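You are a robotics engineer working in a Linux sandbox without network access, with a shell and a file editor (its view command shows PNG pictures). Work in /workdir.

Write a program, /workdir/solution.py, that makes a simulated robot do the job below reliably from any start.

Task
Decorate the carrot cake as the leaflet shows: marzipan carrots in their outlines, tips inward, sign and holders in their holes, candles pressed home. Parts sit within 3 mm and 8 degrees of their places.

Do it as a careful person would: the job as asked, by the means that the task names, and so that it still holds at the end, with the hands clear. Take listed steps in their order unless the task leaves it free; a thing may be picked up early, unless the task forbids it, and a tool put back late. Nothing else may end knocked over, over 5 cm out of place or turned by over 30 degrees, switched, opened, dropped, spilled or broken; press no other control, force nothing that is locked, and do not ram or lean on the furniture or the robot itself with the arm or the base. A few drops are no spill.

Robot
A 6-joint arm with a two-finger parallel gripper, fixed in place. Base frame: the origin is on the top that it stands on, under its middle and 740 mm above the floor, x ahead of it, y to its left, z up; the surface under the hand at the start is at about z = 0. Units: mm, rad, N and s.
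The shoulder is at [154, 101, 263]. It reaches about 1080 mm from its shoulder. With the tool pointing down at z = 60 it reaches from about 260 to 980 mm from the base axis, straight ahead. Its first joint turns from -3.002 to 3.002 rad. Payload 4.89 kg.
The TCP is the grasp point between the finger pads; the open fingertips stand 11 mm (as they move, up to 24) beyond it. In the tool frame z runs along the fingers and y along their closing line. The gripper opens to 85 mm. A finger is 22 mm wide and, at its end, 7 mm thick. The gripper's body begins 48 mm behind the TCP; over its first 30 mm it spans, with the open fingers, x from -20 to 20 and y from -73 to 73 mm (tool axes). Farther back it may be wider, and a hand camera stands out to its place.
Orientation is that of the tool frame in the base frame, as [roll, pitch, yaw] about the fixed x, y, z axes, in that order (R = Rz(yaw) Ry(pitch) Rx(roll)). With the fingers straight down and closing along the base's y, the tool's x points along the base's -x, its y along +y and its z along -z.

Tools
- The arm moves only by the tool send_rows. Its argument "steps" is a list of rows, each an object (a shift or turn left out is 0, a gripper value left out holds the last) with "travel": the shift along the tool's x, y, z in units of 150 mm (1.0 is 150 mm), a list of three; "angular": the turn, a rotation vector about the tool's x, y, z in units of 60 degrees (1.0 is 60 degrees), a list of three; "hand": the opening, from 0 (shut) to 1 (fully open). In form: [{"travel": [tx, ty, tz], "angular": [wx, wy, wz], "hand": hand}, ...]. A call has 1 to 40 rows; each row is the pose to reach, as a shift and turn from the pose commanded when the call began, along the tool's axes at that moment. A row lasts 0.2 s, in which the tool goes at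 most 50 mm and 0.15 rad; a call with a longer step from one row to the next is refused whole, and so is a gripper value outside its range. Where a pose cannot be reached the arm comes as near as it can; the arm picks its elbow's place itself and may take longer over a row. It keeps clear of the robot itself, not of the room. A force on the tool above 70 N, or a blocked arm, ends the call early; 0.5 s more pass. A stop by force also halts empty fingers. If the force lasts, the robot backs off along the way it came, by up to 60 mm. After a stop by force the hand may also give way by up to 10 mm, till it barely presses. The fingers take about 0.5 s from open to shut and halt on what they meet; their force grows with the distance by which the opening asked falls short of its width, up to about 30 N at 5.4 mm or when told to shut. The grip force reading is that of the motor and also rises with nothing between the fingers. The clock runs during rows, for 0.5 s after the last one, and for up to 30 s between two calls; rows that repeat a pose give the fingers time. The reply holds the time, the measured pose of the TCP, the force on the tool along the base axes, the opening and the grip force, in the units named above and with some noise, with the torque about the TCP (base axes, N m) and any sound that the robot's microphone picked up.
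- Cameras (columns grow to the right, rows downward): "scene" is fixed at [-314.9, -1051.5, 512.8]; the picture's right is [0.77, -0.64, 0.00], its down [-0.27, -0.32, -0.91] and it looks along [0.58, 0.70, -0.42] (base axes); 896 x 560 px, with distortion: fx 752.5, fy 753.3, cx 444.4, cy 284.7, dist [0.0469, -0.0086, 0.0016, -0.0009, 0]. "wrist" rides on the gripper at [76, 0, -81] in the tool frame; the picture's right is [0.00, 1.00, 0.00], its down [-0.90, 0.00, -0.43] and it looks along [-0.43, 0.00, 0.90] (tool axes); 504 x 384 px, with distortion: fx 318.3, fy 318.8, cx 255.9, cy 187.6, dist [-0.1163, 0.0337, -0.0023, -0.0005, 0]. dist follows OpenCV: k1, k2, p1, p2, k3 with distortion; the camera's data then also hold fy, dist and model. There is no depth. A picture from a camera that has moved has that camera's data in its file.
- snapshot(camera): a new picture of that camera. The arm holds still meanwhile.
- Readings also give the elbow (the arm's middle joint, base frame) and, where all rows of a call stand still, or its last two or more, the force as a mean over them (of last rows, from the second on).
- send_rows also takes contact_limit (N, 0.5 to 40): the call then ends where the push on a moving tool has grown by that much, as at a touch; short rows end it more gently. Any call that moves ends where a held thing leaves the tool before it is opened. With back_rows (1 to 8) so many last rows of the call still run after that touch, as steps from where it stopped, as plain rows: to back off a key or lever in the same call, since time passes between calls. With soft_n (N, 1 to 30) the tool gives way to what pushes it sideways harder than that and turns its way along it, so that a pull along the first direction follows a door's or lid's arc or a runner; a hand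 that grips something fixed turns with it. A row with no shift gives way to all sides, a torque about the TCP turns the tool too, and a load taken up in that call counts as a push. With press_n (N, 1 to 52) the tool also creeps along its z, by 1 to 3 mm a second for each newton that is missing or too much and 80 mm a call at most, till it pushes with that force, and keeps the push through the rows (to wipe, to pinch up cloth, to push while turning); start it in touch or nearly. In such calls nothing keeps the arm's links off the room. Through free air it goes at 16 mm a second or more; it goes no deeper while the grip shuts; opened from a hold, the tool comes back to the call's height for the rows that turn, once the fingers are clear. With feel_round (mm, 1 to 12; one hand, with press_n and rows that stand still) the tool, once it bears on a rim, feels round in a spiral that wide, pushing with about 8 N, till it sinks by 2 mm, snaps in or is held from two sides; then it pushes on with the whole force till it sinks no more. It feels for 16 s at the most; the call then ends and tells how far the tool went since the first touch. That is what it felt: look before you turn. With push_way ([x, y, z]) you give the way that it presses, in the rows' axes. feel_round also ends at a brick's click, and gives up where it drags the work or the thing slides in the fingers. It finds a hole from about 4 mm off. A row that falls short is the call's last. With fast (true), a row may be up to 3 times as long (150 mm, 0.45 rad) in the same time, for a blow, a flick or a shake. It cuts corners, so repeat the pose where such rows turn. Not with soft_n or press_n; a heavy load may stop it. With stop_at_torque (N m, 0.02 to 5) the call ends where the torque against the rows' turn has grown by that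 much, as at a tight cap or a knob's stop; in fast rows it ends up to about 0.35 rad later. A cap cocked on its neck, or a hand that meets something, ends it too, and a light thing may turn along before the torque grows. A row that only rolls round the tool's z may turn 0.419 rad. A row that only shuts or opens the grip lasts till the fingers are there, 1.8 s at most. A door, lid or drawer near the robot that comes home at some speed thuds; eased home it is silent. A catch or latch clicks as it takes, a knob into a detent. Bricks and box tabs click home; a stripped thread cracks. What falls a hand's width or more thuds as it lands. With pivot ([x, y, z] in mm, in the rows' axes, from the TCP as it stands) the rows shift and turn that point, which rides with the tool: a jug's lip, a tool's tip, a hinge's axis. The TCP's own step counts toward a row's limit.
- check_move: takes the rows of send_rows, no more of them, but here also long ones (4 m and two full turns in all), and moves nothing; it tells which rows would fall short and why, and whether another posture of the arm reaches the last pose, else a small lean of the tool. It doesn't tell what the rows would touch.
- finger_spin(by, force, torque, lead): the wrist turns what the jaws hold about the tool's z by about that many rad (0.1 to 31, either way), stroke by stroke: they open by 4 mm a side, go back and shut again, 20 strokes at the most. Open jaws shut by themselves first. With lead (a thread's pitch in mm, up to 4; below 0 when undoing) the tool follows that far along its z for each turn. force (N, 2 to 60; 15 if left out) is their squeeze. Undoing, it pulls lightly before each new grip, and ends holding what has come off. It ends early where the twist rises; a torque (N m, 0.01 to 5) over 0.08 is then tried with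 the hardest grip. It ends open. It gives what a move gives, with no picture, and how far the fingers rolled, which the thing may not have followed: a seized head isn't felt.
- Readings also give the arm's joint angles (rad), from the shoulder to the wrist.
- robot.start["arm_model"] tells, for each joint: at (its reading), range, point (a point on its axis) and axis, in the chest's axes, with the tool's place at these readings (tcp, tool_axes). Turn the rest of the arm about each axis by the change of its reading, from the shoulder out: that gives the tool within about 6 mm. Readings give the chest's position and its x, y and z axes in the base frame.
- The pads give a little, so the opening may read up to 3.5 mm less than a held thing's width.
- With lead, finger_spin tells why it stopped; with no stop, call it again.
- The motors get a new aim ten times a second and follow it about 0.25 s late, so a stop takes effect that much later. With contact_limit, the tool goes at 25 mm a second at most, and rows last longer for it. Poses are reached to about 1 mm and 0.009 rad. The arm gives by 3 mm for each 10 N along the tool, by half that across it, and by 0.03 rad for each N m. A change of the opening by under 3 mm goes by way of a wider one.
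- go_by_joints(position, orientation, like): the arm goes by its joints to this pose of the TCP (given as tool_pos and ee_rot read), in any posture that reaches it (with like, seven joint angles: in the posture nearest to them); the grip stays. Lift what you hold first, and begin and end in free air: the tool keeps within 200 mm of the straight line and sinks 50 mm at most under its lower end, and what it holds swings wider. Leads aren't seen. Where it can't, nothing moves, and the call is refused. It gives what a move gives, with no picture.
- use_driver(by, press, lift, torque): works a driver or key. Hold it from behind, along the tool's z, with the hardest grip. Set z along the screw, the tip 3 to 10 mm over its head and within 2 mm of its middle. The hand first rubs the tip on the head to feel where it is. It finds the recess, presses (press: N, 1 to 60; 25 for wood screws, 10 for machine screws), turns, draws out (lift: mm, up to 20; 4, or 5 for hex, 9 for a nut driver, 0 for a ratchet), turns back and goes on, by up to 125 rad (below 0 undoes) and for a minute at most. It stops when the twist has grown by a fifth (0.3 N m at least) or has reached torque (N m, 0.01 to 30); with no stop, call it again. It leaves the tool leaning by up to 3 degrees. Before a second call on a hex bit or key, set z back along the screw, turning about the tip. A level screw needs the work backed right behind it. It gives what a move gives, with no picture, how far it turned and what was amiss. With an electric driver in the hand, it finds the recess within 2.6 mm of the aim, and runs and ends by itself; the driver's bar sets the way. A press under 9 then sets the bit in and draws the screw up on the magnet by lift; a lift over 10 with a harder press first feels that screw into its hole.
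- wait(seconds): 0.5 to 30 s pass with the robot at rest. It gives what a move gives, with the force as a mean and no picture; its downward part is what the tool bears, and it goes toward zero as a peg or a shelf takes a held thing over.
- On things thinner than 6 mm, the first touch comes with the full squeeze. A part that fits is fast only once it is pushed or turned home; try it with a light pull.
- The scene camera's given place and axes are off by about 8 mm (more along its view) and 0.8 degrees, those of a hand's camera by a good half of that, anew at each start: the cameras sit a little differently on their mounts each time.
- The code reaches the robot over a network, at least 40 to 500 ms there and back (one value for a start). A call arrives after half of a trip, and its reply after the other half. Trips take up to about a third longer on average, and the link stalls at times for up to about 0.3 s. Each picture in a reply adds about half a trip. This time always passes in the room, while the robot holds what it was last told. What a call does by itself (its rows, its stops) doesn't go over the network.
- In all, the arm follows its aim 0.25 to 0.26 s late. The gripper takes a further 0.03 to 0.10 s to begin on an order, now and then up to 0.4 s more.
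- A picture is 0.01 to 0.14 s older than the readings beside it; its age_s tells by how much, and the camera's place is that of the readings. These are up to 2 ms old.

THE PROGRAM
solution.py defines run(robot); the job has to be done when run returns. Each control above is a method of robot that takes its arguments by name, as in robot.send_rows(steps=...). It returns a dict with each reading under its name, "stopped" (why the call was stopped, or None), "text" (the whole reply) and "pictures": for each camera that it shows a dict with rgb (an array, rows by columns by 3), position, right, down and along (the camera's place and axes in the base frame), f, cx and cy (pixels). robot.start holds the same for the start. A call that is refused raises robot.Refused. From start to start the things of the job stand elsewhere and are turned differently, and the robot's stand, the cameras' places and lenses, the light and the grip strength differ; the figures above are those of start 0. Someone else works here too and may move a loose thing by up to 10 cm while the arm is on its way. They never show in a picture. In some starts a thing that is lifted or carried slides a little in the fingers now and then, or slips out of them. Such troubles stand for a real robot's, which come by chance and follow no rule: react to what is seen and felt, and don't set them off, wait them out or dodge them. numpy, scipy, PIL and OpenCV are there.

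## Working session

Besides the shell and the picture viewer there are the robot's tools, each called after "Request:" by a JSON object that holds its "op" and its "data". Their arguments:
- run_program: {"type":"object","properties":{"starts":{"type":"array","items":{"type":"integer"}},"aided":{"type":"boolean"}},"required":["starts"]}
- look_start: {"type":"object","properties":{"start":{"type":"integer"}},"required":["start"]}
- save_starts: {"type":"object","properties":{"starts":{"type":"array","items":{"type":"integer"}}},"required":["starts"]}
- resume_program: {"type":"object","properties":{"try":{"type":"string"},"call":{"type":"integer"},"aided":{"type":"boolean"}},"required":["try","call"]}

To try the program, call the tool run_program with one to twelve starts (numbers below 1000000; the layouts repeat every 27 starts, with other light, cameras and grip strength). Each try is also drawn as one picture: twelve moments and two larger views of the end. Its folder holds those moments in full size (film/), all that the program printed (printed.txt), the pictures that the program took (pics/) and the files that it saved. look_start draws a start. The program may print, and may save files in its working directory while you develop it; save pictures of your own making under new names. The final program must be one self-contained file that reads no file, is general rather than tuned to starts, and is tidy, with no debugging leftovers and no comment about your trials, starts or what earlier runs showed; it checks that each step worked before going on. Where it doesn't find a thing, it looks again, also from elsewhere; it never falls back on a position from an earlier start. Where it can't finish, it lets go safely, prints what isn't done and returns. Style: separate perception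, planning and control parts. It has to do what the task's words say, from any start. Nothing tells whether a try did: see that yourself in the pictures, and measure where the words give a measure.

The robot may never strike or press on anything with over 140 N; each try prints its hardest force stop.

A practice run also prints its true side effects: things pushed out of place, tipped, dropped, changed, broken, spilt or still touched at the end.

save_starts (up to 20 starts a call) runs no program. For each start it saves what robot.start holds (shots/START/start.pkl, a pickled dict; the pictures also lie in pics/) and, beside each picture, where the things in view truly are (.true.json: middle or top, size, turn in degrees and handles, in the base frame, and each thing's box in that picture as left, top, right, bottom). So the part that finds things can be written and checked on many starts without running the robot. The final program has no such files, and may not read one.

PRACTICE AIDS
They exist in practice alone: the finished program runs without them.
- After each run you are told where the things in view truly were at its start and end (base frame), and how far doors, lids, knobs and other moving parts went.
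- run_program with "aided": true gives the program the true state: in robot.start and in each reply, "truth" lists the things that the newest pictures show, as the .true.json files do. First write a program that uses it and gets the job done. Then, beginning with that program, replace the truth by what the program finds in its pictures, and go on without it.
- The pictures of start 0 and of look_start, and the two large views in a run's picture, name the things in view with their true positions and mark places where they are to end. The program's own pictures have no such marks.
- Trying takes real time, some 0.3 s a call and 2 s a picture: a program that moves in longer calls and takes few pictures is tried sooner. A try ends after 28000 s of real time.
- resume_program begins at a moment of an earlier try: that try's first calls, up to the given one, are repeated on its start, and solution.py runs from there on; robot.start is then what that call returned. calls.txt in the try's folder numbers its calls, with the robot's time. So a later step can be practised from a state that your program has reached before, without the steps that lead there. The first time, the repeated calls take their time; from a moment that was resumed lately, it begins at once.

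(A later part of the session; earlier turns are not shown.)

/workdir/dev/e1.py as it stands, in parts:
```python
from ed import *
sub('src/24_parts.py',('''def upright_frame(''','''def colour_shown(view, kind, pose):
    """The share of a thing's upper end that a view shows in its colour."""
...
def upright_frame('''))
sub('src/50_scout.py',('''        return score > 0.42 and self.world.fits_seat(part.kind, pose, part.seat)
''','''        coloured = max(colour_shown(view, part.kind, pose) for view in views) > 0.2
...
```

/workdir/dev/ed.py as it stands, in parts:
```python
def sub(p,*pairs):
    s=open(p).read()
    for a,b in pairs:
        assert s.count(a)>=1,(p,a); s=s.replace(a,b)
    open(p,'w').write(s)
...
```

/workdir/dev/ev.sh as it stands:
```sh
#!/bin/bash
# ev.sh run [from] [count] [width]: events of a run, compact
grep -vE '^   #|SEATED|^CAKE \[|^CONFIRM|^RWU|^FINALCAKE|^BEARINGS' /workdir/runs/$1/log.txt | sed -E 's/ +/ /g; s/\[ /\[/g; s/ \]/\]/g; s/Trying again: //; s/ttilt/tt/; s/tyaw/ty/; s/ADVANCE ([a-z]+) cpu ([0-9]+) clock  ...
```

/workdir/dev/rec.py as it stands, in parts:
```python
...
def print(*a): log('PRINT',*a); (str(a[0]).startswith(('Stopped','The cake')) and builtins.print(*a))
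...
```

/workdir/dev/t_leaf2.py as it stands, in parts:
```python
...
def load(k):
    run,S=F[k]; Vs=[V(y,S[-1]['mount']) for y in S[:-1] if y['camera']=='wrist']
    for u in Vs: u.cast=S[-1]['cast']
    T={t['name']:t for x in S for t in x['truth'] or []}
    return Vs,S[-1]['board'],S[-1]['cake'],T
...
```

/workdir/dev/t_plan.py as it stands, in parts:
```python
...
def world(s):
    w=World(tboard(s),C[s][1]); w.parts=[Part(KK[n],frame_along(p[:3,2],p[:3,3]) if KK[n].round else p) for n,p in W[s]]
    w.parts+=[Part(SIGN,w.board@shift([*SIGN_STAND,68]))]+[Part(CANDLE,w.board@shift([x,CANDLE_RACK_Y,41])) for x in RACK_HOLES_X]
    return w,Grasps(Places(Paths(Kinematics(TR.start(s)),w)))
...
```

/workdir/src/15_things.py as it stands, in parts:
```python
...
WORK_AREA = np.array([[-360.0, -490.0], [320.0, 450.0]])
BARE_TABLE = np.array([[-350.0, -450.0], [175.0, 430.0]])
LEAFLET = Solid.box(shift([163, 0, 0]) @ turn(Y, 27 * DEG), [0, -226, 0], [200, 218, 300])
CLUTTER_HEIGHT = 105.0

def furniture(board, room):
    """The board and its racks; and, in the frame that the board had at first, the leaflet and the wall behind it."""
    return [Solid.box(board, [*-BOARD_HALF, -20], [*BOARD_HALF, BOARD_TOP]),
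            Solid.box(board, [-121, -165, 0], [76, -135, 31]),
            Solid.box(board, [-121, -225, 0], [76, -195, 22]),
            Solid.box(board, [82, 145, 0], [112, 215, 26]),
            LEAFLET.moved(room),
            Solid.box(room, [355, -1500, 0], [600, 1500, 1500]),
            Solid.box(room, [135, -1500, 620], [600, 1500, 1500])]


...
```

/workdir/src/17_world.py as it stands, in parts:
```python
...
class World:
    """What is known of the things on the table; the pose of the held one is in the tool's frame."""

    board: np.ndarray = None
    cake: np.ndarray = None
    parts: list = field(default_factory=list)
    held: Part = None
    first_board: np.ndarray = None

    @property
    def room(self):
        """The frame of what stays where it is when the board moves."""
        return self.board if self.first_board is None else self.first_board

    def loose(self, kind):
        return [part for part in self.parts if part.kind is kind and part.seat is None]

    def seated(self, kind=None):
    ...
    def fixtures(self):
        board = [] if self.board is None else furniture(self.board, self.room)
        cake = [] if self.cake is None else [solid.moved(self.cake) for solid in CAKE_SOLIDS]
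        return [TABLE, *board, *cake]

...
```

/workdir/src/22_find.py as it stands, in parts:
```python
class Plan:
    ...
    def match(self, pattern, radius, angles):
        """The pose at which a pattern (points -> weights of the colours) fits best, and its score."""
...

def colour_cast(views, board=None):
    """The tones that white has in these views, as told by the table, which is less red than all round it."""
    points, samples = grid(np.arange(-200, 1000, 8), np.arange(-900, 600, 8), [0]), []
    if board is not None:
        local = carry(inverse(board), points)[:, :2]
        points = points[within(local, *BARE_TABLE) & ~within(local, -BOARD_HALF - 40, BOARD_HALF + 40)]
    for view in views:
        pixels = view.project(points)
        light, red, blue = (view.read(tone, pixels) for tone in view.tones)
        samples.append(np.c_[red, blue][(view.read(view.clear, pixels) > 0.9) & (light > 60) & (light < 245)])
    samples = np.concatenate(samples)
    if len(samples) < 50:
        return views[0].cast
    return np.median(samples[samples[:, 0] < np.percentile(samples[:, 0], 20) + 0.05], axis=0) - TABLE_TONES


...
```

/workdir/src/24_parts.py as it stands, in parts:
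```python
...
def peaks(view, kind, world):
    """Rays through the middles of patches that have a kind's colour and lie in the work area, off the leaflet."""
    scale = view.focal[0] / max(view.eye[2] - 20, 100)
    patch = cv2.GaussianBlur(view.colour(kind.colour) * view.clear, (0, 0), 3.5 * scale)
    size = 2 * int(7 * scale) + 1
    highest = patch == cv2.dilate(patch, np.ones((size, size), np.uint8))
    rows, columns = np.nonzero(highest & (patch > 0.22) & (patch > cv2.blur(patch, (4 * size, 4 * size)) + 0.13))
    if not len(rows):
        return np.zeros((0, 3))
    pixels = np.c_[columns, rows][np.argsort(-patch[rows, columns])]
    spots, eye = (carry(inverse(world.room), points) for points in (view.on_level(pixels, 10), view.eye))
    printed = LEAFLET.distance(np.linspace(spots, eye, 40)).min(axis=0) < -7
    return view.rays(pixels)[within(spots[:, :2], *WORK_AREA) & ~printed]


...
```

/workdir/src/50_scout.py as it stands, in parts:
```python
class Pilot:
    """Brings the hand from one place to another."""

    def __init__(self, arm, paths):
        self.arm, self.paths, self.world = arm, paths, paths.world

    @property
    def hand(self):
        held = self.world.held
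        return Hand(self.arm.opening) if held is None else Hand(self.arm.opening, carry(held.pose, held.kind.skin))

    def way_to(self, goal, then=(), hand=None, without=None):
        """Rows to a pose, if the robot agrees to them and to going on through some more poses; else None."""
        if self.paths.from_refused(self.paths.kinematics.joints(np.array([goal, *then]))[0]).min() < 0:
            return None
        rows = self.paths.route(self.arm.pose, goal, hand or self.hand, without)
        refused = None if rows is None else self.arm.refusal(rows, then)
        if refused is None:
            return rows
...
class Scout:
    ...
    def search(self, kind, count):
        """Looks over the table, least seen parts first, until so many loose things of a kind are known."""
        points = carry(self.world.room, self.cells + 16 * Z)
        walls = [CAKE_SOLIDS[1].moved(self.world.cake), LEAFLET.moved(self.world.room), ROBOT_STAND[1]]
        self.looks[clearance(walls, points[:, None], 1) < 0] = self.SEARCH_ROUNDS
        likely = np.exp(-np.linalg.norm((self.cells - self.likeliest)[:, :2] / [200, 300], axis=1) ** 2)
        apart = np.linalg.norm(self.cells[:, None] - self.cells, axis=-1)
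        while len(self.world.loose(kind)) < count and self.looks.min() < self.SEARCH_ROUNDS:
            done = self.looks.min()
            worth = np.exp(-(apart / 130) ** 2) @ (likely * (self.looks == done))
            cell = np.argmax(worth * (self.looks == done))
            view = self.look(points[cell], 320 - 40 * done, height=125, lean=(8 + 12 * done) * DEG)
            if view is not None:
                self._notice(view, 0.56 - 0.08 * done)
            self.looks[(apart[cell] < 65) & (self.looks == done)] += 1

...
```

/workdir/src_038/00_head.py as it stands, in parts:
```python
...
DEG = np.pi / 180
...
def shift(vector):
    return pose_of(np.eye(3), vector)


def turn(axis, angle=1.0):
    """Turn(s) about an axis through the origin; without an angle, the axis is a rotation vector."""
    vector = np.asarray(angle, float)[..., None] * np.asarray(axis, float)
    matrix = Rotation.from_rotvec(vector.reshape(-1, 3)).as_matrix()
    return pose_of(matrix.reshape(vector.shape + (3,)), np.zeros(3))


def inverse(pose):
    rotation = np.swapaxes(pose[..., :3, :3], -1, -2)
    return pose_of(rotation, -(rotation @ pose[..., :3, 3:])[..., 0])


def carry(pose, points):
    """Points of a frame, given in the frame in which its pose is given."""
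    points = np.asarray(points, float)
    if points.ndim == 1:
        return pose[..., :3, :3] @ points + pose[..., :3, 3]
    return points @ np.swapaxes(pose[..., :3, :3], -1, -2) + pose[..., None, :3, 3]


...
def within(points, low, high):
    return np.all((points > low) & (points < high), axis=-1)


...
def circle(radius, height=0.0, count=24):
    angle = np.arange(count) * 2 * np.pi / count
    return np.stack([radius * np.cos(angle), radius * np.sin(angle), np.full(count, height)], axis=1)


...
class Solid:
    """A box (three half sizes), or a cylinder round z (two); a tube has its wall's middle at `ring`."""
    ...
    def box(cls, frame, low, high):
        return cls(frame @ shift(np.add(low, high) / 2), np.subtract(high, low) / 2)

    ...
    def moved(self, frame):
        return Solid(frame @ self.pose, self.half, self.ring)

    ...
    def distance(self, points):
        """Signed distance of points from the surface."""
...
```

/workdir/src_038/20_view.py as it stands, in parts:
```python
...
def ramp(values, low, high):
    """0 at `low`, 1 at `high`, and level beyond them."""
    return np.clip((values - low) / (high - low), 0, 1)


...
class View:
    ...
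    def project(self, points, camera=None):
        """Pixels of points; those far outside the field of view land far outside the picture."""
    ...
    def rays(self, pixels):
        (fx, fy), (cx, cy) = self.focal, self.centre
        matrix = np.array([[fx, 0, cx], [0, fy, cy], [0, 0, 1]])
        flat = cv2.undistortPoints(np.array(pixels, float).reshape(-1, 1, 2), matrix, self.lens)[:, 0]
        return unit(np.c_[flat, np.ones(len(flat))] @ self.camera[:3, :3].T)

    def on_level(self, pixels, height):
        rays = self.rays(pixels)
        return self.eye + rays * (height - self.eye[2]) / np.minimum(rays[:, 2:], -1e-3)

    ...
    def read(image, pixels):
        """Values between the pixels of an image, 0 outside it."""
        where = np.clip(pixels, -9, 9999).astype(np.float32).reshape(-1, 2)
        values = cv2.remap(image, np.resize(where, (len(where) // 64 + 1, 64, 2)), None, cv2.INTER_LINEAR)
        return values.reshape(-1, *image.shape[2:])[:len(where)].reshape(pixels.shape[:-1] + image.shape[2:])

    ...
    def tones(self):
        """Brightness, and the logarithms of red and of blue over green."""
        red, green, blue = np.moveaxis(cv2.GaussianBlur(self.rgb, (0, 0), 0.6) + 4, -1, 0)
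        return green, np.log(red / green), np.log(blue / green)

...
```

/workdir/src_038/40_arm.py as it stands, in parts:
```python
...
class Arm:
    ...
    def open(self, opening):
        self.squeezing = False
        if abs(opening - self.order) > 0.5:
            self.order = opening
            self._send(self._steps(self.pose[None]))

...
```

View /workdir/pics/a.png

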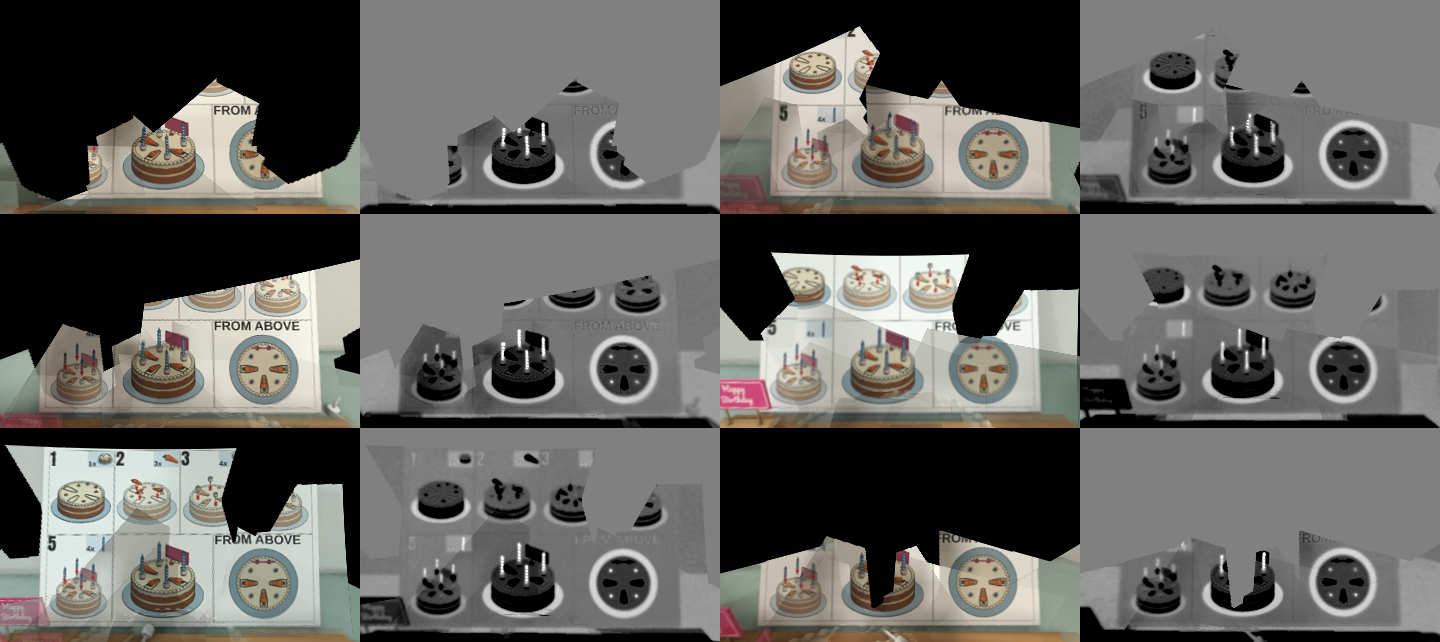

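```bash
cd /workdir && sed -n '/^def circle/,+12p;/^def carry/,+8p' src/00_head.py; cat > dev/e.py <<'EOF'
from ed import *
sub('src/15_things.py',('''LEAFLET = Solid.box(shift([163, 0, 0]) @ turn(Y, 27 * DEG), [0, -226, 0], [200, 218, 300])
''','''LEAFLET_FACE = shift([163, 0, 0]) @ turn(Y, 27 * DEG)
LEAFLET = Solid.box(LEAFLET_FACE, [0, -214, 0], [200, 214, 300])
PRINTED_PLATE = LEAFLET_FACE @ shift([0, -125, 67]) @ turn(Y, 90 * DEG)
'''),
('''    """The board and its racks; and, in the frame that the board had at first, the leaflet and the wall behind it."""''',
'''    """The board and its racks; and, in the frame that the board had at first, the wall and its shelf."""'''),
('''            LEAFLET.moved(room),
''',''))
sub('src/17_world.py',('''    first_board: np.ndarray = None
''','''    first_board: np.ndarray = None
    leaflet_offset: float = 0.0
'''),
('''    def loose(self, kind):''','''    @property
    def leaflet(self):
        return LEAFLET.moved(self.room @ shift(self.leaflet_offset * Y))

    def loose(self, kind):'''),
('else furniture(self.board, self.room)','else [*furniture(self.board, self.room), self.leaflet]'))
sub('src/24_parts.py',('''    spots, eye = (carry(inverse(world.room), points) for points in (view.on_level(pixels, 10), view.eye))
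    printed = LEAFLET.distance(np.linspace(spots, eye, 40)).min(axis=0) < -7
    return view.rays(pixels)[within(spots[:, :2], *WORK_AREA) & ~printed]
''','''    spots = view.on_level(pixels, 10)
    printed = world.leaflet.distance(np.linspace(spots, view.eye, 40)).min(axis=0) < -7
    return view.rays(pixels)[within(carry(inverse(world.room), spots)[:, :2], *WORK_AREA) & ~printed]
'''))
sub('src/22_find.py',('''def colour_cast(''','''def leaflet_offset(views, board):
    """How far the leaflet stands to the board's left, by the rim of the blue plate printed on it; or None."""
    offsets, scores = np.arange(-100, 101.0), 0
    rings = np.concatenate([circle(radius, count=48) for radius in (47.5, 39, 56)])
    points = carry(board @ shift(offsets[:, None] * Y) @ PRINTED_PLATE, rings).reshape(len(offsets), 3, -1, 3)
    for view in views:
        pixels = view.project(points)
        blue = view.read(view.tones[2] - view.tones[1], pixels)
        rim = ramp(blue[:, 0] - blue[:, 1:].max(axis=1), 0.05, 0.35) * view.read(view.clear, pixels).min(axis=1)
        scores = scores + rim.mean(axis=1) ** 2
    return offsets[scores.argmax()], scores.max(), scores[np.abs(offsets-offsets[scores.argmax()])>15].max()


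def colour_cast('''))
sub('src/50_scout.py',('LEAFLET.moved(self.world.room)','self.world.leaflet'))
EOF
./py dev/e.py; cat > dev/t_leaf3.py <<'EOF'
from t_leaf2 import *
for k in F:
    Vs,B,C,T=load(k); t=carry(inverse(B),T['leaflet']['centre'])[1] if 'leaflet' in T else np.nan
    print(k[5:],'%.0f: %.0f %.2f %.2f'%(t,*leaflet_offset(Vs,B)),end=' | ')
EOF
./py dev/t_leaf3.py; echo; dev/ev.sh 040_start1018 1 40 230
```

```text
def carry(pose, points):
    """Points of a frame, given in the frame in which its pose is given."""
    points = np.asarray(points, float)
    if points.ndim == 1:
        return pose[..., :3, :3] @ points + pose[..., :3, 3]
    return points @ np.swapaxes(pose[..., :3, :3], -1, -2) + pose[..., None, :3, 3]


def nudged(pose, step):
def circle(radius, height=0.0, count=24):
    angle = np.arange(count) * 2 * np.pi / count
    return np.stack([radius * np.cos(angle), radius * np.sin(angle), np.full(count, height)], axis=1)


def lathe(*stations):
    """Points on circles round z, one for each (radius, height)."""
    return np.concatenate([circle(radius, height) for radius, height in stations])


def beads(start, end, radius, count):
    """A row of spheres (x, y, z, radius)."""
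    return np.c_[np.linspace(start, end, count), np.full(count, float(radius))]
12 -0: -2 0.01 0.01 | 0 -1: -2 0.07 0.02 | 28 2: 1 0.27 0.01 | 30 45: 45 0.07 0.01 | 20 2: 1 0.24 0.01 | 62 1: -1 0.04 0.01 | 7 1: 0 0.85 0.02 | 8 3: 0 0.14 0.01 | 105 6: 9 0.05 0.00 | 2 -1: 1 0.05 0.01 | 40 1: 0 0.02 0.02 | 16 1: -1 0.51 0.04 | 163 -0: 0 0.70 0.05 | 35 -1: 0 0.22 0.02 | 37 -1: -1 0.95 0.06 | 64 -1: -2 0.20 0.01 | 9 -11: -11 0.14 0.01 | 14 1: 0 0.50 0.01 | 36 -11: -10 0.15 0.01 | 1010 1: 1 0.34 0.01 | 1012 2: 1 0.44 0.02 | 1013 1: 0 0.12 0.01 | 1014 -1: -1 0.85 0.02 | 1015 0: 0 0.28 0.02 | 1016 -3: -1 0.23 0.01 | 1017 0: -1 0.37 0.02 | 1018 -14: -15 0.42 0.04 | 1019 1: 1 0.51 0.02 | 1020 0: -1 0.39 0.01 | 1021 1: 0 0.55 0.04 | 1022 0: -1 0.46 0.03 | 

FIND  | EX carrot [355. -166.9 6.5] tilt 0 yaw -33 err [-0.2 -0.2 -0.5] tt 0 ty -33.0 | c25 | TOOK carrot grip 0 o54>15.6 0 pad(-6,4) skew40 bench | HOVER -1 d0 0 pt0
FIND  | EX carrot [11.4 -722.9 6.5] tilt 0 yaw -129 err [0.5 -0. -0.5] tt 0 ty -129.0 | c27 | TOOK carrot grip 0 o32>15.7 0 pad(0,4)  | HOVER 2 d0 0 pt0 | LOW True 
FIND  | EX carrot [-14.7 -426.8 6.5] tilt 0 yaw -52 err [-0.8 0.1 -0.5] tt 0 ty -52.0 | c29 | NOWAY | NOWAY | TOOK carrot grip 0 o32>15.5 30v pad(5,3) bench | HOVER -1 d0 14v pt15
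FIND  | EX carrot [10.4 -719.3 6.5] tilt 0 yaw -14 err [-0.5 0.9 -0.5] tt 0 ty -14.0 | c31 | TOOK carrot grip 0 o32>15.7 0 pad(0,4)  | HOVER 0 d0 0 pt0 | CAKE? | HOVER 0 d0 0 pt0 | LOW True 
FIND  | EX carrot [166.5 -148.8 6.5] tilt 0 yaw -18 err [-0.3 -0.3 -0.5] tt 0 ty -18.0 | c34 | NOWAY | NOWAY | TOOK carrot grip 0 o32>15.4 29^ pad(-2,1) skew10 bench | HOVER -1 d0 14^ pt15
FIND  | EX carrot [6.1 -724.3 6.5] tilt 0 yaw 21 err [-0.6 -0. -0.5] tt 0 ty 20.0 | c37 | TOOK carrot grip 0 o32>15.5 0 pad(0,4)  | HOVER 1 d0 0 pt0 | CAKE? | HOVER 1 d0 0 pt0 | LOW True 
FIND  | EX holder [113.8 -677.6 8.] tilt 90 yaw -8 err [0.4 -0.2 -0.] tt 90 ty -98.0 | c40 | TOOK holder grip 0 o32>15.6 14 pad(0,2) bench | HOVER -1 d0 0 pt90
FIND  | EX holder [15.9 -718.8 7.9] tilt 90 yaw -27 err [-0.5 -0.4 -0.1] tt 90 ty 62.0 | c42 | TOOK holder grip 0 o32>16.2 15v pad(-0,3)  | HOVER 2 d6 75^ pt0 | LOW True 
FIND  | EX holder [352.7 -669.4 7.] tilt 180 yaw 121 err [-0.3 0.6 -0.5] tt 180 ty -137.0 | c44 | TOOK holder grip 1 o32>3.9 14v pad(0,9) bench | HOVER -1 d1 60^ pt105
FIND  | EX holder [65. -750.5 8.] tilt 90 yaw 76 err [-0.3 0.3 0.] tt 90 ty 166.0 | c46 | TOOK holder grip 0 o32>15.6 14v pad(-0,3)  | HOVER 1 d6 74^ pt0 | LOW True 
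FIND  | EX holder [288.4 -761.4 8.] tilt 90 yaw 76 err [0.1 0.4 -0.] tt 90 ty 166.0 | c47 | TOOK holder grip 0 o32>15.9 29v pad(2,3)  | HOVER 0 d6 60^ pt0 | CAKE? | HOVER 0 d6 59^ pt0 | LOW True 
FIND  | EX holder [-7.5 -709.6 8.] tilt 90 yaw 159 err [-0.6 0. -0.] tt 90 ty 69.0 | c49 | NOWAY | NOWAY | NOWAY | NOWAY | NOWAY | TOOK holder grip 0 o32>15.4 0 pad(0,5) bench | HOVER -1 d0 0 pt90
FIND  | EX holder [17.2 -721.8 7.9] tilt 90 yaw 155 err [-0.2 -0.8 -0.1] tt 90 ty 65.0 | c51 | NOWAY | NOWAY | NOWAY | NOWAY | NOWAY | TOOK holder grip 0 o32>16.0 0 pad(0,5) bench | HOVER -1 d0 0 pt90
FIND  | EX holder [15.9 -720.8 8.] tilt 90 yaw 144 err [-0.4 -0.3 -0.] tt 90 ty 54.0 | c53 | TOOK holder grip 0 o32>15.5 0 pad(0,5) bench | HOVER -1 d0 0 pt90
FIND  | EX holder [17.3 -721.2 8.] tilt 90 yaw 139 err [-0.6 0.5 -0.] tt 90 ty 49.0 | c55 | TOOK holder grip 1 o32>3.6 0 pad(2,5) bench | HOVER -1 d0 0 pt90
FIND  | EX holder [-0.8 -712.2 8.] tilt 90 yaw 147 err [0.1 -0.4 0.] tt 90 ty 57.0 | c56 | TOOK holder grip 0 o32>15.5 0 pad(0,5) bench | HOVER -1 d0 0 pt90
FIND  | EX holder [17.3 -720.9 8.] tilt 90 yaw 135 err [-0. 0.4 -0.] tt 90 ty 45.0 | c58 | TOOK holder grip 1 o32>3.6 0 pad(-2,5) bench | HOVER -1 d0 0 pt90
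FIND  | EX holder [2. -707.4 8.] tilt 90 yaw 138 err [0.1 0.3 -0.] tt 90 ty 48.0 | c60 | TOOK holder grip 0 o32>15.5 0 pad(0,5) bench | HOVER -1 d0 0 pt90
FIND  | EX holder [16.6 -721.2 8.] tilt 90 yaw 149 err [-0.2 -0.1 -0.] tt 90 ty 59.0 | c62 | TOOK holder grip 1 o32>3.6 14^ pad(-2,4) bench | HOVER -1 d0 15^ pt90
FIND  | EX holder [3.3 -710.6 8.] tilt 90 yaw 141 err [-0.3 0.4 -0.] tt 90 ty 51.0 | c64 | TOOK holder grip 1 o32>3.9 15v pad(2,4) bench | HOVER -1 d0 15v pt90
FIND  | EX holder [3.9 -708. 8.] tilt 90 yaw 137 err [-0.2 -0.5 -0.] tt 90 ty 47.0 | c65 | TOOK holder grip 0 o32>15.5 15v pad(-2,3) bench | HOVER -1 d0 15v pt90
FIND  | EX holder [11.7 -717.2 8.] tilt 90 yaw 136 err [-0.4 0.2 -0.] tt 90 ty 46.0 | c67 | TOOK holder grip 1 o32>4.0 15v pad(2,4) bench | HOVER -1 d0 15v pt90
FIND  | EX holder [3.7 -710. 8.] tilt 90 yaw 144 err [0.5 0.4 -0.] tt 90 ty 54.0 | c68 | TOOK holder grip 0 o32>16.1 15^ pad(2,3) bench | HOVER -1 d0 14^ pt90
FIND  | EX holder [10.7 -720. 8.] tilt 90 yaw 150 err [-0.1 0.2 0.] tt 90 ty 59.0 | c70 | TOOK holder grip 0 o32>16.2 14v pad(-0,3) bench | HOVER -1 d0 15v pt90
FIND  | EX holder [20.1 -723.1 8.] tilt 90 yaw 161 err [-0.9 -0.3 -0.] tt 90 ty 71.0 | c72 | TOOK holder grip 1 o32>3.5 0 pad(2,5) bench | HOVER -1 d0 0 pt90
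FIND  | EX holder [-2.2 -716.2 7.9] tilt 90 yaw 170 err [0.2 0.1 -0.1] tt 90 ty 80.0 | c74 | TOOK holder grip 0 o32>15.9 29v pad(2,3)  | HOVER 3 d6 59^ pt0 | CAKE? | HOVER 3 d6 59^ pt0 | LOW True 
FIND  | EX sign [310.2 -239.7 66.9] tilt 1 yaw -1 err [1. 0.1 -1.1] tt 3 ty -90.0 | c75 | TOOK sign grip 0 o20>4.2 0 pad(0,17)  | HOVER 0 d0 0 pt0 | LOW True 
FIND  | EX candle [216.8 -629.8 40.1] tilt 0 yaw -10 err [-0.2 0.2 -0.9] tt 0 ty 90.0 | c77 | TOOK candle grip 0 o24>7.4 0 pad(0,17)  | HOVER 1 d0 0 pt0 | LOW True heard: snap
FIND  | EX candle [271.8 -630.1 40.6] tilt 0 yaw -175 err [-0.2 -0.1 -0.4] tt 0 ty 90.0 | c78 | TOOK candle grip 0 o24>8.1 0 pad(0,17)  | HOVER 0 d0 0 pt0 | LOW True heard: snap
FIND  | EX candle [161.9 -630. 40.6] tilt 0 yaw -124 err [-0.1 0. -0.4] tt 0 ty 90.0 | c80 | TOOK candle grip 0 o24>8.1 0 pad(0,17)  | HOVER 2 d0 0 pt0 | CAKE? | HOVER 2 d0 0 pt0 | LOW True heard: snap
FIND  | EX candle [106.6 -629.8 39.9] tilt 1 yaw -10 err [-0.4 0.2 -1.1] tt 0 ty 90.0 | c82 | TOOK candle grip 0 o24>7.5 0 pad(0,17)  | HOVER 3 d0 0 pt0 | LOW True heard: snap
PRINT The cake is decorated.
real 2890 cpu 84 shots 175 clock 2031.6
```

```bash
cd /workdir && grep -h REFUSED runs/040_start1018/log.txt | tail -3 | cut -c1-220; dev/ev.sh 040_start1010 1 34 200; dev/ev.sh 040_start1016 1 48 200
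```

```text
   #243 check REFUSED would fall short: row 4 (row 4: the arm would meet the robot's body; short by 3.0 mm and 0.0 rad; another posture of the arm reaches the last pose)
   #520 check REFUSED would fall short: row 7 (row 7: the arm would meet the robot's body; short by 9.0 mm and 0.07 rad; another posture of the arm reaches the last pose)
   #548 check REFUSED would fall short: row 16 (row 16: the arm would meet the robot's body; short by 10.0 mm and 0.105 rad; another posture of the arm reaches the last pose)

FIND  | EX carrot [338.2 -310.1 16.5] tilt 0 yaw 134 err [-0.4 -0.8 -0.5] tt 0 ty 133.0 | c16 | TOOK carrot grip 0 o32>15.1 15^ pad(-2,3)  | HOVER 1 d0 14^ pt0 | LOW True 
DOUBT carrot 1 0.87 [-0.4 2.1 -0.4] [0.6 0.3 3.6] err [0.4 0. -0.6] tt 0 ty -132.0
DOUBT carrot 1 0.89 [-0.4 2.2 -0.5] [-0.1 0.3 3.4] err [0.4 -0. -0.7] tt 0 ty -132.0
DOUBT carrot 1 0.85 [-0.3 2.1 -0.4] [-0.3 0.2 3.4] err [0.3 -0. -0.7] tt 0 ty -132.0
PRINT A carrot is not in its place.
FIND  | EX carrot [414. -253.9 84.5] tilt 0 yaw -131 err [0.3 -0.2 -0.5] tt 0 ty -132.0 | c19 | TOOK carrot grip 0 o32>15.4 0 pad(0,4)  | HOVER 1 d0 0 pt0 | CAKE? | HOVER 1 d0 0 pt0 | LOW True 
DOUBT carrot 1 0.86 [-1.7 1.2 0.9] [1.1 2.7 -1.3] err [-0.1 0.2 0.2] tt 3 ty -136.0
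DOUBT carrot 1 0.83 [-1.6 1.3 1.] [0.8 2.8 -0.9] err [-0.2 0.1 0.3] tt 3 ty -136.0
FIND  | EX carrot [405.9 -422.8 6.5] tilt 0 yaw 2 err [-0.1 -0. -0.5] tt 0 ty 2.0 | c23 | TOOK carrot grip 0 o32>15.8 0 pad(-4,2)  | HOVER 2 d0 0 pt0 | LOW True 
DOUBT carrot 1 0.84 [-1.7 1.2 0.8] [0.4 2.7 -1.5] err [-0.3 -0. 0.2] tt 3 ty -136.0
DOUBT carrot 1 0.82 [-1.8 1. 0.7] [0.1 2.2 -1.3] err [-0.3 0.1 0.1] tt 3 ty -136.0
DOUBT carrot 1 0.85 [-2. 1.1 0.6] [0.9 2.9 -1.2] err [-0.1 0.3 0.] tt 3 ty -136.0
PRINT A carrot is not in its place.
FIND  | EX carrot [414.8 -252.6 85.4] tilt 28 yaw -139 err [0.6 -0.4 0.6] tt 3 ty -136.0 | c26 | TOOK carrot grip 0 o32>15.4 14 pad(0,2)  | HOVER 1 d2 14 pt0 | CAKE? | HOVER 1 d2 14 pt0 | LOW True 
DOUBT carrot 1 0.86 [-0.1 1.3 1.3] [-52.5 -0.3 -7.8] err [0.1 0.4 0.3] tt 54 ty -141.0
DOUBT carrot 1 0.87 [-0.1 1.2 1.2] [-52.4 -0.3 -7.9] err [0.1 0.5 0.2] tt 54 ty -141.0
DOUBT carrot 1 0.87 [-0. 1.3 1.1] [-53.8 -0.6 -8.2] err [0.1 0.4 0.1] tt 54 ty -141.0
PRINT A carrot is not in its place.
FIND  | EX carrot [315.5 -24.1 16.5] tilt 0 yaw 59 err [-0.1 -0.3 -0.5] tt 2 ty 58.0 | c30 | TOOK carrot grip 0 o32>15.4 15v pad(4,3)  | HOVER 0 d0 14v pt0 | LOW True 
FIND  | EX carrot [414.1 -254.5 85.6] tilt 55 yaw -141 err [0. 0.7 0.1] tt 54 ty -141.0 | c33 | TOOK carrot grip 0 o32>15.3 9 pad(2,3) bench | HOVER -1 d0 10 pt34
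FIND  | EX carrot [351.9 -460.8 6.5] tilt 0 yaw 175 err [-0.1 -0.2 -0.5] tt 0 ty 175.0 | c36 | TOOK carrot grip 0 o32>15.7 0 pad(0,4)  | HOVER 1 d0 0 pt0 | CAKE? | HOVER 1 d0 0 pt0 | LOW True 
DOUBT carrot 1 0.86 [-2.1 0.5 0.5] [0.8 2.5 -0.4] err [0.5 -0.3 0.1] tt 3 ty -135.0
DOUBT carrot 1 0.78 [-2.3 0.4 0.4] [1.7 2.6 -0.2] err [0.5 -0. 0.] tt 3 ty -135.0
DOUBT carrot 1 0.81 [-2.2 0.5 0.5] [0.2 2.3 -0.4] err [0.5 -0.2 0.1] tt 3 ty -135.0
PRINT A carrot is not in its place.
FIND  | EX carrot [415.2 -252.9 84.1] tilt 0 yaw -134 err [0.7 -0.3 -0.9] tt 3 ty -135.0 | c40 | TOOK carrot grip 0 o32>15.7 15^ pad(-4,3)  | HOVER 1 d0 15^ pt0 | LOW True 
FIND  | EX holder [316.2 -352.2 26.] tilt 0 yaw 137 err [-0.8 -0.2 -0.5] tt 1 ty -171.0 | c43 | TOOK holder grip 0 o32>16.1 0 pad(0,9)  | HOVER 2 d3 0 pt0 | LOW True 
FIND  | EX holder [537.4 -127.1 18.] tilt 90 yaw -86 err [-0.3 -0.6 0.] tt 92 ty 4.0 | c45 | TOOK holder grip 1 o32>3.9 14v pad(8,3) bench | HOVER -1 d0 15v pt90
FIND  | EX holder [336.6 -476.2 8.] tilt 90 yaw -131 err [-0.2 -0. -0.] tt 92 ty -41.0 | c47 | TOOK holder grip 0 o32>15.8 14v pad(-0,3)  | HOVER 1 d6 74^ pt0 | LOW True 
FIND  | EX holder [278.5 -128.9 18.] tilt 90 yaw -126 err [0.1 -0.2 -1.] tt 92 ty -36.0 | c49 | NOWAY | NOWAY | NOWAY | TOOK holder grip 0 o32>16.2 44v pad(5,3)  | HOVER 3 d6 44^ pt0 | CAKE? | HOVER 3
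FIND  | EX holder [695.5 -449.7 8.] tilt 90 yaw 164 err [-0.4 -0.2 -0.] tt 90 ty 75.0 | c51
PRINT the holder is no longer where it was.
FIND  | EX holder [695.5 -449.7 8.] GONE | EX holder [685.2 -392.9 8.] tilt 90 yaw 173 err [-0.3 -0.1 -0.] tt 90 ty 83.0 | c52 | TOOK holder grip 0 o32>16.0 0 pad(0,5) bench | HOVER -1 d0 0 pt90


FIND  | EX carrot [151.9 -573.7 11.6] tilt 37 yaw 179 err [-0. 0.2 0.5] tt 36 ty 179.0 | c21
PRINT the fingers did not get hold of the carrot.
FIND  | EX carrot [343. -199.7 16.5] tilt 0 yaw 176 err [0.9 -0.1 -0.5] tt 0 ty 175.0 | c23
PRINT the fingers did not get hold of the carrot.
FIND  | EX carrot [309.2 -136.4 6.5] tilt 0 yaw -13 err [-0.7 -0.3 -0.5] tt 0 ty -13.0 | c24 | TOOK carrot grip 0 o32>15.4 0 pad(0,4)  | HOVER 0 d0 0 pt0 | LOW True 
FIND  | EX carrot [151.4 -573.2 11.1] tilt 35 yaw 180 err [0.5 -0.2 0.9] tt 34 ty -179.0 | c27 | TOOK carrot grip 0 o32>15.2 35^ pad(-6,3)  | HOVER 2 d0 0 pt0 | LOW True 
FIND  | EX carrot [343. -199.7 16.5] GONE | EX carrot [266.4 -264.2 16.5] tilt 0 yaw -175 err [0.4 0.2 -0.5] tt 0 ty -176.0 | c31 | TOOK carrot grip 0 o32>15.8 0 pad(0,4)  | HOVER 1 d0 0 pt0 | CAKE? |
FIND  | EX holder [340.3 -603.5 19.5] tilt 90 yaw -138 err [0.4 -0.2 1.5] tt 90 ty -48.0 | c34 | SHOVE True [70. 0.5 -0.] 14v
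FIND  | EX holder [434.2 -698.4 7.9] tilt 90 yaw 20 err [-0.7 0.3 -0.1] tt 90 ty -70.0 | c36 | TOOK holder grip 0 o32>15.5 14^ pad(4,3)  | HOVER 0 d6 74v pt0
PRINT The holder has slid in the fingers. | HOVER 1 d6 72v pt0 | CAKE? | HOVER 1 d6 72v pt0
PRINT The holder has slid in the fingers. | HOVER 1 d3 59v pt0 | LOW True 
DOUBT carrot 1 0.83 [-1.9 0.8 1.] [0.7 -0.8 0.5] err [-0.5 -1.3 1.3] tt 0 ty 97.0
DOUBT carrot 1 0.79 [-2. 0.6 -0.2] [0. 0.2 0.3] err [-0.3 -1.3 0.2] tt 0 ty 97.0
DOUBT carrot 1 0.81 [-2. 0.6 -0.5] [-0.6 0.8 0.4] err [-0.4 -1.3 -0.1] tt 0 ty 97.0
PRINT A carrot is not in its place.
FIND  | EX carrot [201.2 -358.1 85.1] tilt 0 yaw 97 err [-0.1 -1.1 0.1] tt 0 ty 97.0 | c40 | TOOK carrot grip 0 o32>15.7 0 pad(0,4)  | HOVER 1 d0 0 pt0 | CAKE? | HOVER 1 d0 0 pt0 | LOW True 
DOUBT carrot 1 0.68 [-1.6 1.4 -0.9] [0.1 1.2 -0.1] err [-0.7 -0.3 -0.4] tt 2 ty 97.0
FIND  | EX holder [236.4 -708.2 8.] tilt 90 yaw -171 err [-0.2 0.2 -0.] tt 90 ty 99.0 | c43 | TOOK holder grip 0 o32>15.8 15v pad(-0,3)  | HOVER 0 d6 74^ pt0 | CAKE? | HOVER 0 d6 74^ pt0 | LOW True 
DOUBT carrot 1 0.85 [-1.4 1.9 1.] [0.3 0.2 0.] err [-0.5 -0.2 0.2] tt 2 ty 97.0
DOUBT carrot 1 0.82 [-1.4 1.7 1.1] [1.7 2.5 0.5] err [-0.3 -0.2 0.5] tt 2 ty 97.0
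DOUBT carrot 1 0.85 [-1.4 1.6 1.3] [-2.6 2.1 0.5] err [-0.2 -0.1 0.7] tt 2 ty 97.0
PRINT A carrot is not in its place.
FIND  | EX carrot [199.8 -357.9 84.] tilt 0 yaw 95 err [-0.8 0.1 -1.] tt 2 ty 97.0 | c48
PRINT the fingers did not get hold of the carrot.
FIND  | EX carrot [200.3 -357.6 84.5] tilt 0 yaw 98 err [0. -0.6 -0.5] tt 0 ty 97.0 | c52 | TOOK carrot grip 0 o32>15.6 59^ pad(-8,5)  | HOVER 1 d0 59^ pt0 | CAKE? | HOVER 1 d0 59^ pt0 | LOW True 
DOUBT carrot 1 0.83 [0.9 2.4 0.2] [-0.1 0.1 2.9] err [-0.2 -1. -0.3] tt 0 ty 100.0
DOUBT carrot 1 0.80 [1.2 2.1 0.4] [-0.2 -0.3 2.8] err [-0. -0.7 -0.2] tt 0 ty 100.0
DOUBT carrot 1 0.86 [1.6 2.1 0.7] [-0.9 -0.3 2.9] err [-0. -0.3 0.1] tt 0 ty 100.0
PRINT A carrot is not in its place.
FIND  | EX carrot [198.3 -355.6 84.3] tilt 0 yaw 100 err [0.2 -0.6 -0.7] tt 0 ty 100.0 | c58 | TOOK carrot grip 0 o32>15.4 14v pad(-0,2)  | HOVER 1 d0 15v pt0 | LOW True 
FIND  | EX holder [350.3 -604.1 20.] tilt 74 yaw -146 err [-0.1 1. 1.5] tt 73 ty -68.0 | c61
PRINT the hand cannot get at a holder.
FIND  | EX holder [180.9 -721.8 8.] tilt 90 yaw -30 err [-0.3 0. -0.] tt 90 ty -121.0 | c63
PRINT the fingers did not get hold of the holder.
FIND  | EX holder [181. -721.7 7.9] tilt 90 yaw -30 err [-0.2 0.1 -0.1] tt 90 ty -121.0 | c64 | TOOK holder grip 0 o32>16.2 45^ pad(-6,3)  | HOVER 2 d6 44v pt0 | CAKE? | HOVER 2 d6 44v pt0 | LOW True 
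FIND  | EX holder [350.7 -604.2 20.] tilt 74 yaw -146 err [0.2 1. 1.4] tt 72 ty -69.0 | c66
PRINT the hand cannot get at a holder.
FIND  | EX holder [350.7 -604.3 21.3] tilt 67 yaw -147 err [0.1 0.4 1.6] tt 72 ty -69.0 | c68 | SHOVE True [70. 0.5 -0.] 14v
FIND  | EX holder [411.8 -607.4 18.] tilt 90 yaw 176 err [-0.8 -0.1 0.] tt 90 ty -95.0 | c70 | TOOK holder grip 0 o32>16.1 0 pad(0,5) bench | HOVER -1 d0 0 pt90
FIND  | EX holder [419.8 -519.1 18.] tilt 90 yaw -174 err [0.2 -0.1 0.] tt 90 ty -84.0 | c72 | TOOK holder grip 0 o32>15.7 30v pad(2,3)  | HOVER 3 d6 59^ pt1 | CAKE? | HOVER 3 d6 59^ pt1 | LOW True 
FIND  | EX sign [410.6 -240.2 67.5] tilt 3 yaw 1 err [0.6 -0.1 -0.5] tt 4 ty -90.0 | c74 | TOOK sign grip 0 o20>3.9 3 pad(0,17)  | HOVER 0 d0 0 pt0 | LOW True 
FIND  | EX candle [262.4 -629.6 41.] tilt 0 yaw 14 err [0.4 0.4 -0.] tt 0 ty 90.0 | c75 | TOOK candle grip 0 o24>7.8 0 pad(0,17)  | HOVER 0 d0 0 pt0 | CAKE? | HOVER 0 d0 0 pt0 | LOW True heard: snap
FIND  | EX candle [207.1 -630. 40.5] tilt 0 yaw -65 err [0.1 -0. -0.5] tt 0 ty 90.0 | c77 | TOOK candle grip 0 o24>8.0 0 pad(0,17)  | HOVER 1 d0 0 pt0 | LOW True heard: snap
FIND  | EX candle [317.2 -630.2 40.8] tilt 0 yaw 29 err [0.2 -0.2 -0.2] tt 0 ty 90.0 | c79 | TOOK candle grip 0 o24>8.0 0 pad(0,17)  | HOVER 3 d0 0 pt0 | LOW True heard: snap
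FIND  | EX candle [372.3 -630.1 39.7] tilt 0 yaw -131 err [0.3 -0.1 -1.3] tt 0 ty 90.0 | c80 | TOOK candle grip 0 o24>7.7 0 pad(0,17)  | HOVER 2 d0 0 pt0 | LOW True heard: snap
PRINT The cake is decorated.
real 2166 cpu 82 shots 197 clock 1324.3
```

```bash
cd /workdir && grep -n "leeway" src/*.py | cut -c1-200; cat > dev/t_bias.py <<'EOF'
import glob,re,numpy as np
R=[]
for f in sorted(glob.glob('runs/040_*/log.txt')+glob.glob('runs/03[4-7]_*/log.txt')):
    L=open(f).read().split('\n'); st=None
    for l in L:
        if l.startswith('CONFIRM carrot'): z=float(re.findall(r'-?\d+\.?\d*',l)[2]); st=dict(oncake=z>70,run=f[5:19])
        elif l.startswith('CONFIRM'): st=None
        elif st and l.startswith('TOOK'): st['took']=l.split()[5]; st['pad']=l.split()[6]
        elif st and l.startswith('HOVER'): st['seat']=l.split()[1]; st['d']=l.split()[2]
        elif st and l.startswith('LOWERED True'): st['low']=1
        elif st and 'low' in st and re.match(r'\s*(SEATED|DOUBT) carrot '+st['seat'],l):
            v=[float(a) for a in re.findall(r'-?\d+\.?\d*',l)][2:8]; R.append((st,v)); st=None
import collections
G=collections.defaultdict(list)
for st,v in R: G[st['oncake'],st['took'][-1] if st['took'][-1] in '^v' else '0',st['pad']=='pad(0,4)'].append(v)
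np.set_printoptions(precision=1,suppress=True)
for k,v in sorted(G.items()): v=np.array(v)[:,[0,1,5]]; print(k,len(v),np.median(v,0),v.std(0))
print([ (st['run'][9:],v[:2]) for st,v in R if st['oncake']])
EOF
./py dev/t_bias.py; awk '/CONFIRM carrot \[ 414/{c++} c==1' runs/040_start1010/log.txt | head -42 | cut -c1-170
```

```text
src/16_kinds.py:33:    leeway: tuple           # how far (mm, degrees) it may seem to be off its seat
src/16_kinds.py:124:    leeway=(2.0, 6), depth=0, drops={0: 0.0, 1.5: 1.0}, awkward=carrot_awkwardness)
src/16_kinds.py:137:    leeway=(2.5, 12), depth=20, drops={0: 0.0, 3: 0.2, 6: 0.6}, awkward=holder_awkwardness, round=True)
src/16_kinds.py:150:    leeway=(7, 15), depth=26, drops={0: 0.0, 5: 0.5}, awkward=sign_awkwardness,
src/16_kinds.py:164:    leeway=(4.5, 9), depth=9, drops={0: 0.0}, awkward=lambda up: 5 * np.abs(up[..., 2]), round=True,
src/17_world.py:90:        return np.hypot(*off[:2, 3]) < kind.leeway[0] and -4 < off[2, 3] < proud and turned < kind.leeway[1] * DEG
(False, '0', False) 11 [-0.1  0.  -0.4] [0.7 0.5 0.5]
(False, '0', True) 66 [ 0.1  0.  -0.1] [0.6 0.6 0.6]
(False, '^', False) 16 [0.1 1.1 0.6] [0.6 1.  1.4]
(False, 'v', False) 4 [-0.6  0.7 -0.1] [0.4 0.8 0.3]
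(True, '0', False) 1 [-0.1  1.3 -7.8] [0. 0. 0.]
(True, '0', True) 4 [-1.2  0.9 -0.3] [0.8 1.  1. ]
(True, '^', False) 2 [0.8 1.4 1.5] [0.1 0.9 1.4]
(True, 'v', False) 1 [-0.9  1.1 -0.1] [0. 0. 0.]
[('37/lo', [-0.8, 0.6]), ('1010/', [-1.7, 1.2]), ('1010/', [-0.1, 1.3]), ('1010/', [0.7, 0.5]), ('1016/', [-1.6, 1.4]), ('1016/', [0.9, 2.4]), ('1016/', [-0.9, 1.1]), ('1021/', [0.4, -1.1])]
CONFIRM carrot [ 414.1 -253.9   84.5] tilt 0  yaw -131 err [ 0.4 -0.2 -0.5] ttilt 0 tyaw -132.0
   #110 t=162.2 rows 2  [413.2, -255.4, 173.4] [-180.   -0. -132.] F [-0.6, -0.5, -0.3] o 31.9 0.0  
   #111 t=165.5 rows 13 {'contact_limit': 4.0} [411.1, -255.8, 115.8] [ 180.    0. -132.] F [-0.1, 0.4, -0.3] o 31.9 0.0  
   #112 t=166.6 rows 2  [413.1, -255.1, 115.7] [ 180.    0. -132.] F [-0.4, 0.6, -0.7] o 31.9 0.1  
   #113 t=167.7 rows 2  [413.5, -255.9, 116.8] [ 180.    0. -132.] F [-0.3, 0.6, 0.0] o 31.9 0.0  
   #114 t=170.0 rows 8 {'contact_limit': 4.0} [412.7, -256.1, 103.8] [ 180.    0. -132.] F [0.3, 0.2, -0.1] o 31.9 0.0  
   #115 t=171.1 rows 2  [412.6, -256.1, 104.9] [ 180.    0. -132.] F [0.4, -0.3, -0.2] o 31.9 0.1  
   #116 t=172.2 rows 2  [412.4, -255.1, 103.8] [ 180.    0. -132.] F [0.3, 0.5, -0.8] o 31.9 0.0  
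   #117 t=173.3 rows 1  [412.3, -255.3, 105.1] [ 180.    0. -132.] F [-1.0, 1.1, 4.4] o 15.4 21.0  ['mean force: [-0.87, 1.22, 4.07]']
TOOK carrot grip 0 o32>15.4 0 pad(0,4)  
   #118 t=174.6 rows 3  [412.1, -254.2, 109.2] [ 180.    0. -132.] F [0.3, -0.2, 0.5] o 15.4 21.1  
   #119 t=176.5 rows 6  [413.5, -255.5, 161.9] [ 180.    0. -132.] F [-0.2, 0.1, -0.5] o 15.4 20.8  
   #121 t=177.9 rows 2  [408.7, -254.9, 130.8] [-180.   -0. -135.] F [0.8, 0.4, 0.6] o 15.4 20.7  
   #122 t=179.0 rows 2  [412.2, -253.8, 130.1] [ 180.   -1. -135.] F [-0.1, -0.1, -0.5] o 15.4 20.1  
HOVER 1 d0 0 pt0
   #123 snap 27 wrist seat
CAKE NOT CONFIRMED
   #125 t=181.0 rows 4  [455.8, -211.1, 183.0] [-180.    0. -120.] F [-0.8, -0.8, 0.3] o 15.4 20.7  
   #126 snap 28 wrist seat/track_cake
   #128 t=185.6 rows 16  [494.7, -192.5, 178.4] [180.   0. 140.] F [-0.8, 0.2, -0.3] o 15.4 21.2  
   #129 snap 29 wrist seat/track_cake
CAKE [-0.1 -0.1 -0.3] [-0.1 -0.2  0. ]
   #131 t=189.8 rows 14  [410.2, -255.2, 130.1] [ 180.   -0. -135.] F [-0.1, -0.9, 0.0] o 15.4 21.0  
   #132 t=190.9 rows 2  [410.6, -254.0, 130.2] [ 180.    0. -135.] F [-0.2, 0.8, 1.0] o 15.4 20.5  
HOVER 1 d0 0 pt0
   #133 snap 30 wrist seat
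   #134 t=193.1 rows 6 {'contact_limit': 4.0} [410.3, -254.5, 110.4] [ 180.    0. -135.] F [0.1, 0.0, 0.8] o 15.4 21.0  
   #135 t=194.2 rows 2  [410.3, -254.5, 110.5] [ 180.    0. -135.] F [0.0, 0.1, -0.6] o 15.4 20.5  
   #136 t=196.6 rows 10 {'contact_limit': 3.0} [412.2, -253.5, 105.3] [ 180.    0. -135.] F [-0.9, 0.3, 0.7] o 15.4 21.0 STOP stopped in row 9: the force on the tool chan
LOWERED True  
   #137 t=197.7 rows 1  [411.5, -253.5, 105.2] [ 180.    0. -135.] F [0.4, 0.6, 0.5] o 24.5 0.2  ['mean force: [-0.11, -0.12, 0.08]']
   #138 t=199.8 rows 7  [412.0, -254.1, 130.4] [ 180.    0. -135.] F [0.1, -0.4, -0.3] o 24.5 0.1  
   #139 t=201.5 rows 5  [412.9, -254.0, 175.4] [ 180.    0. -135.] F [0.3, 0.1, -0.5] o 24.5 0.1  
   #141 t=203.3 rows 4  [452.6, -211.0, 182.4] [-180.    0. -120.] F [-0.1, 1.4, 0.2] o 24.5 0.1  
   #142 t=204.6 rows 1  [452.5, -211.1, 182.4] [-180.    0. -120.] F [-0.1, 0.1, -0.3] o 85.2 0.0  ['mean force: [0.15, 0.28, -0.15]']
   #143 snap 31 wrist inspect/track_cake
   #145 t=209.0 rows 16  [495.9, -195.0, 176.5] [-180.   -0.  140.] F [-0.1, -0.1, 0.1] o 85.2 0.1  
   #146 snap 32 wrist inspect/track_cake
CAKE [ 0.1  0.  -0.1] [-0.1 -0.2 -0. ]
   #148 t=211.4 rows 6  [401.2, -251.1, 167.1] [-180.   20.  160.] F [0.6, 0.6, -0.2] o 85.2 0.0  
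   #149 snap 33 wrist inspect
   #151 t=215.1 rows 12  [399.3, -268.0, 181.5] [-180.   40. -140.] F [-0.1, 0.6, 0.0] o 85.2 0.1  
```

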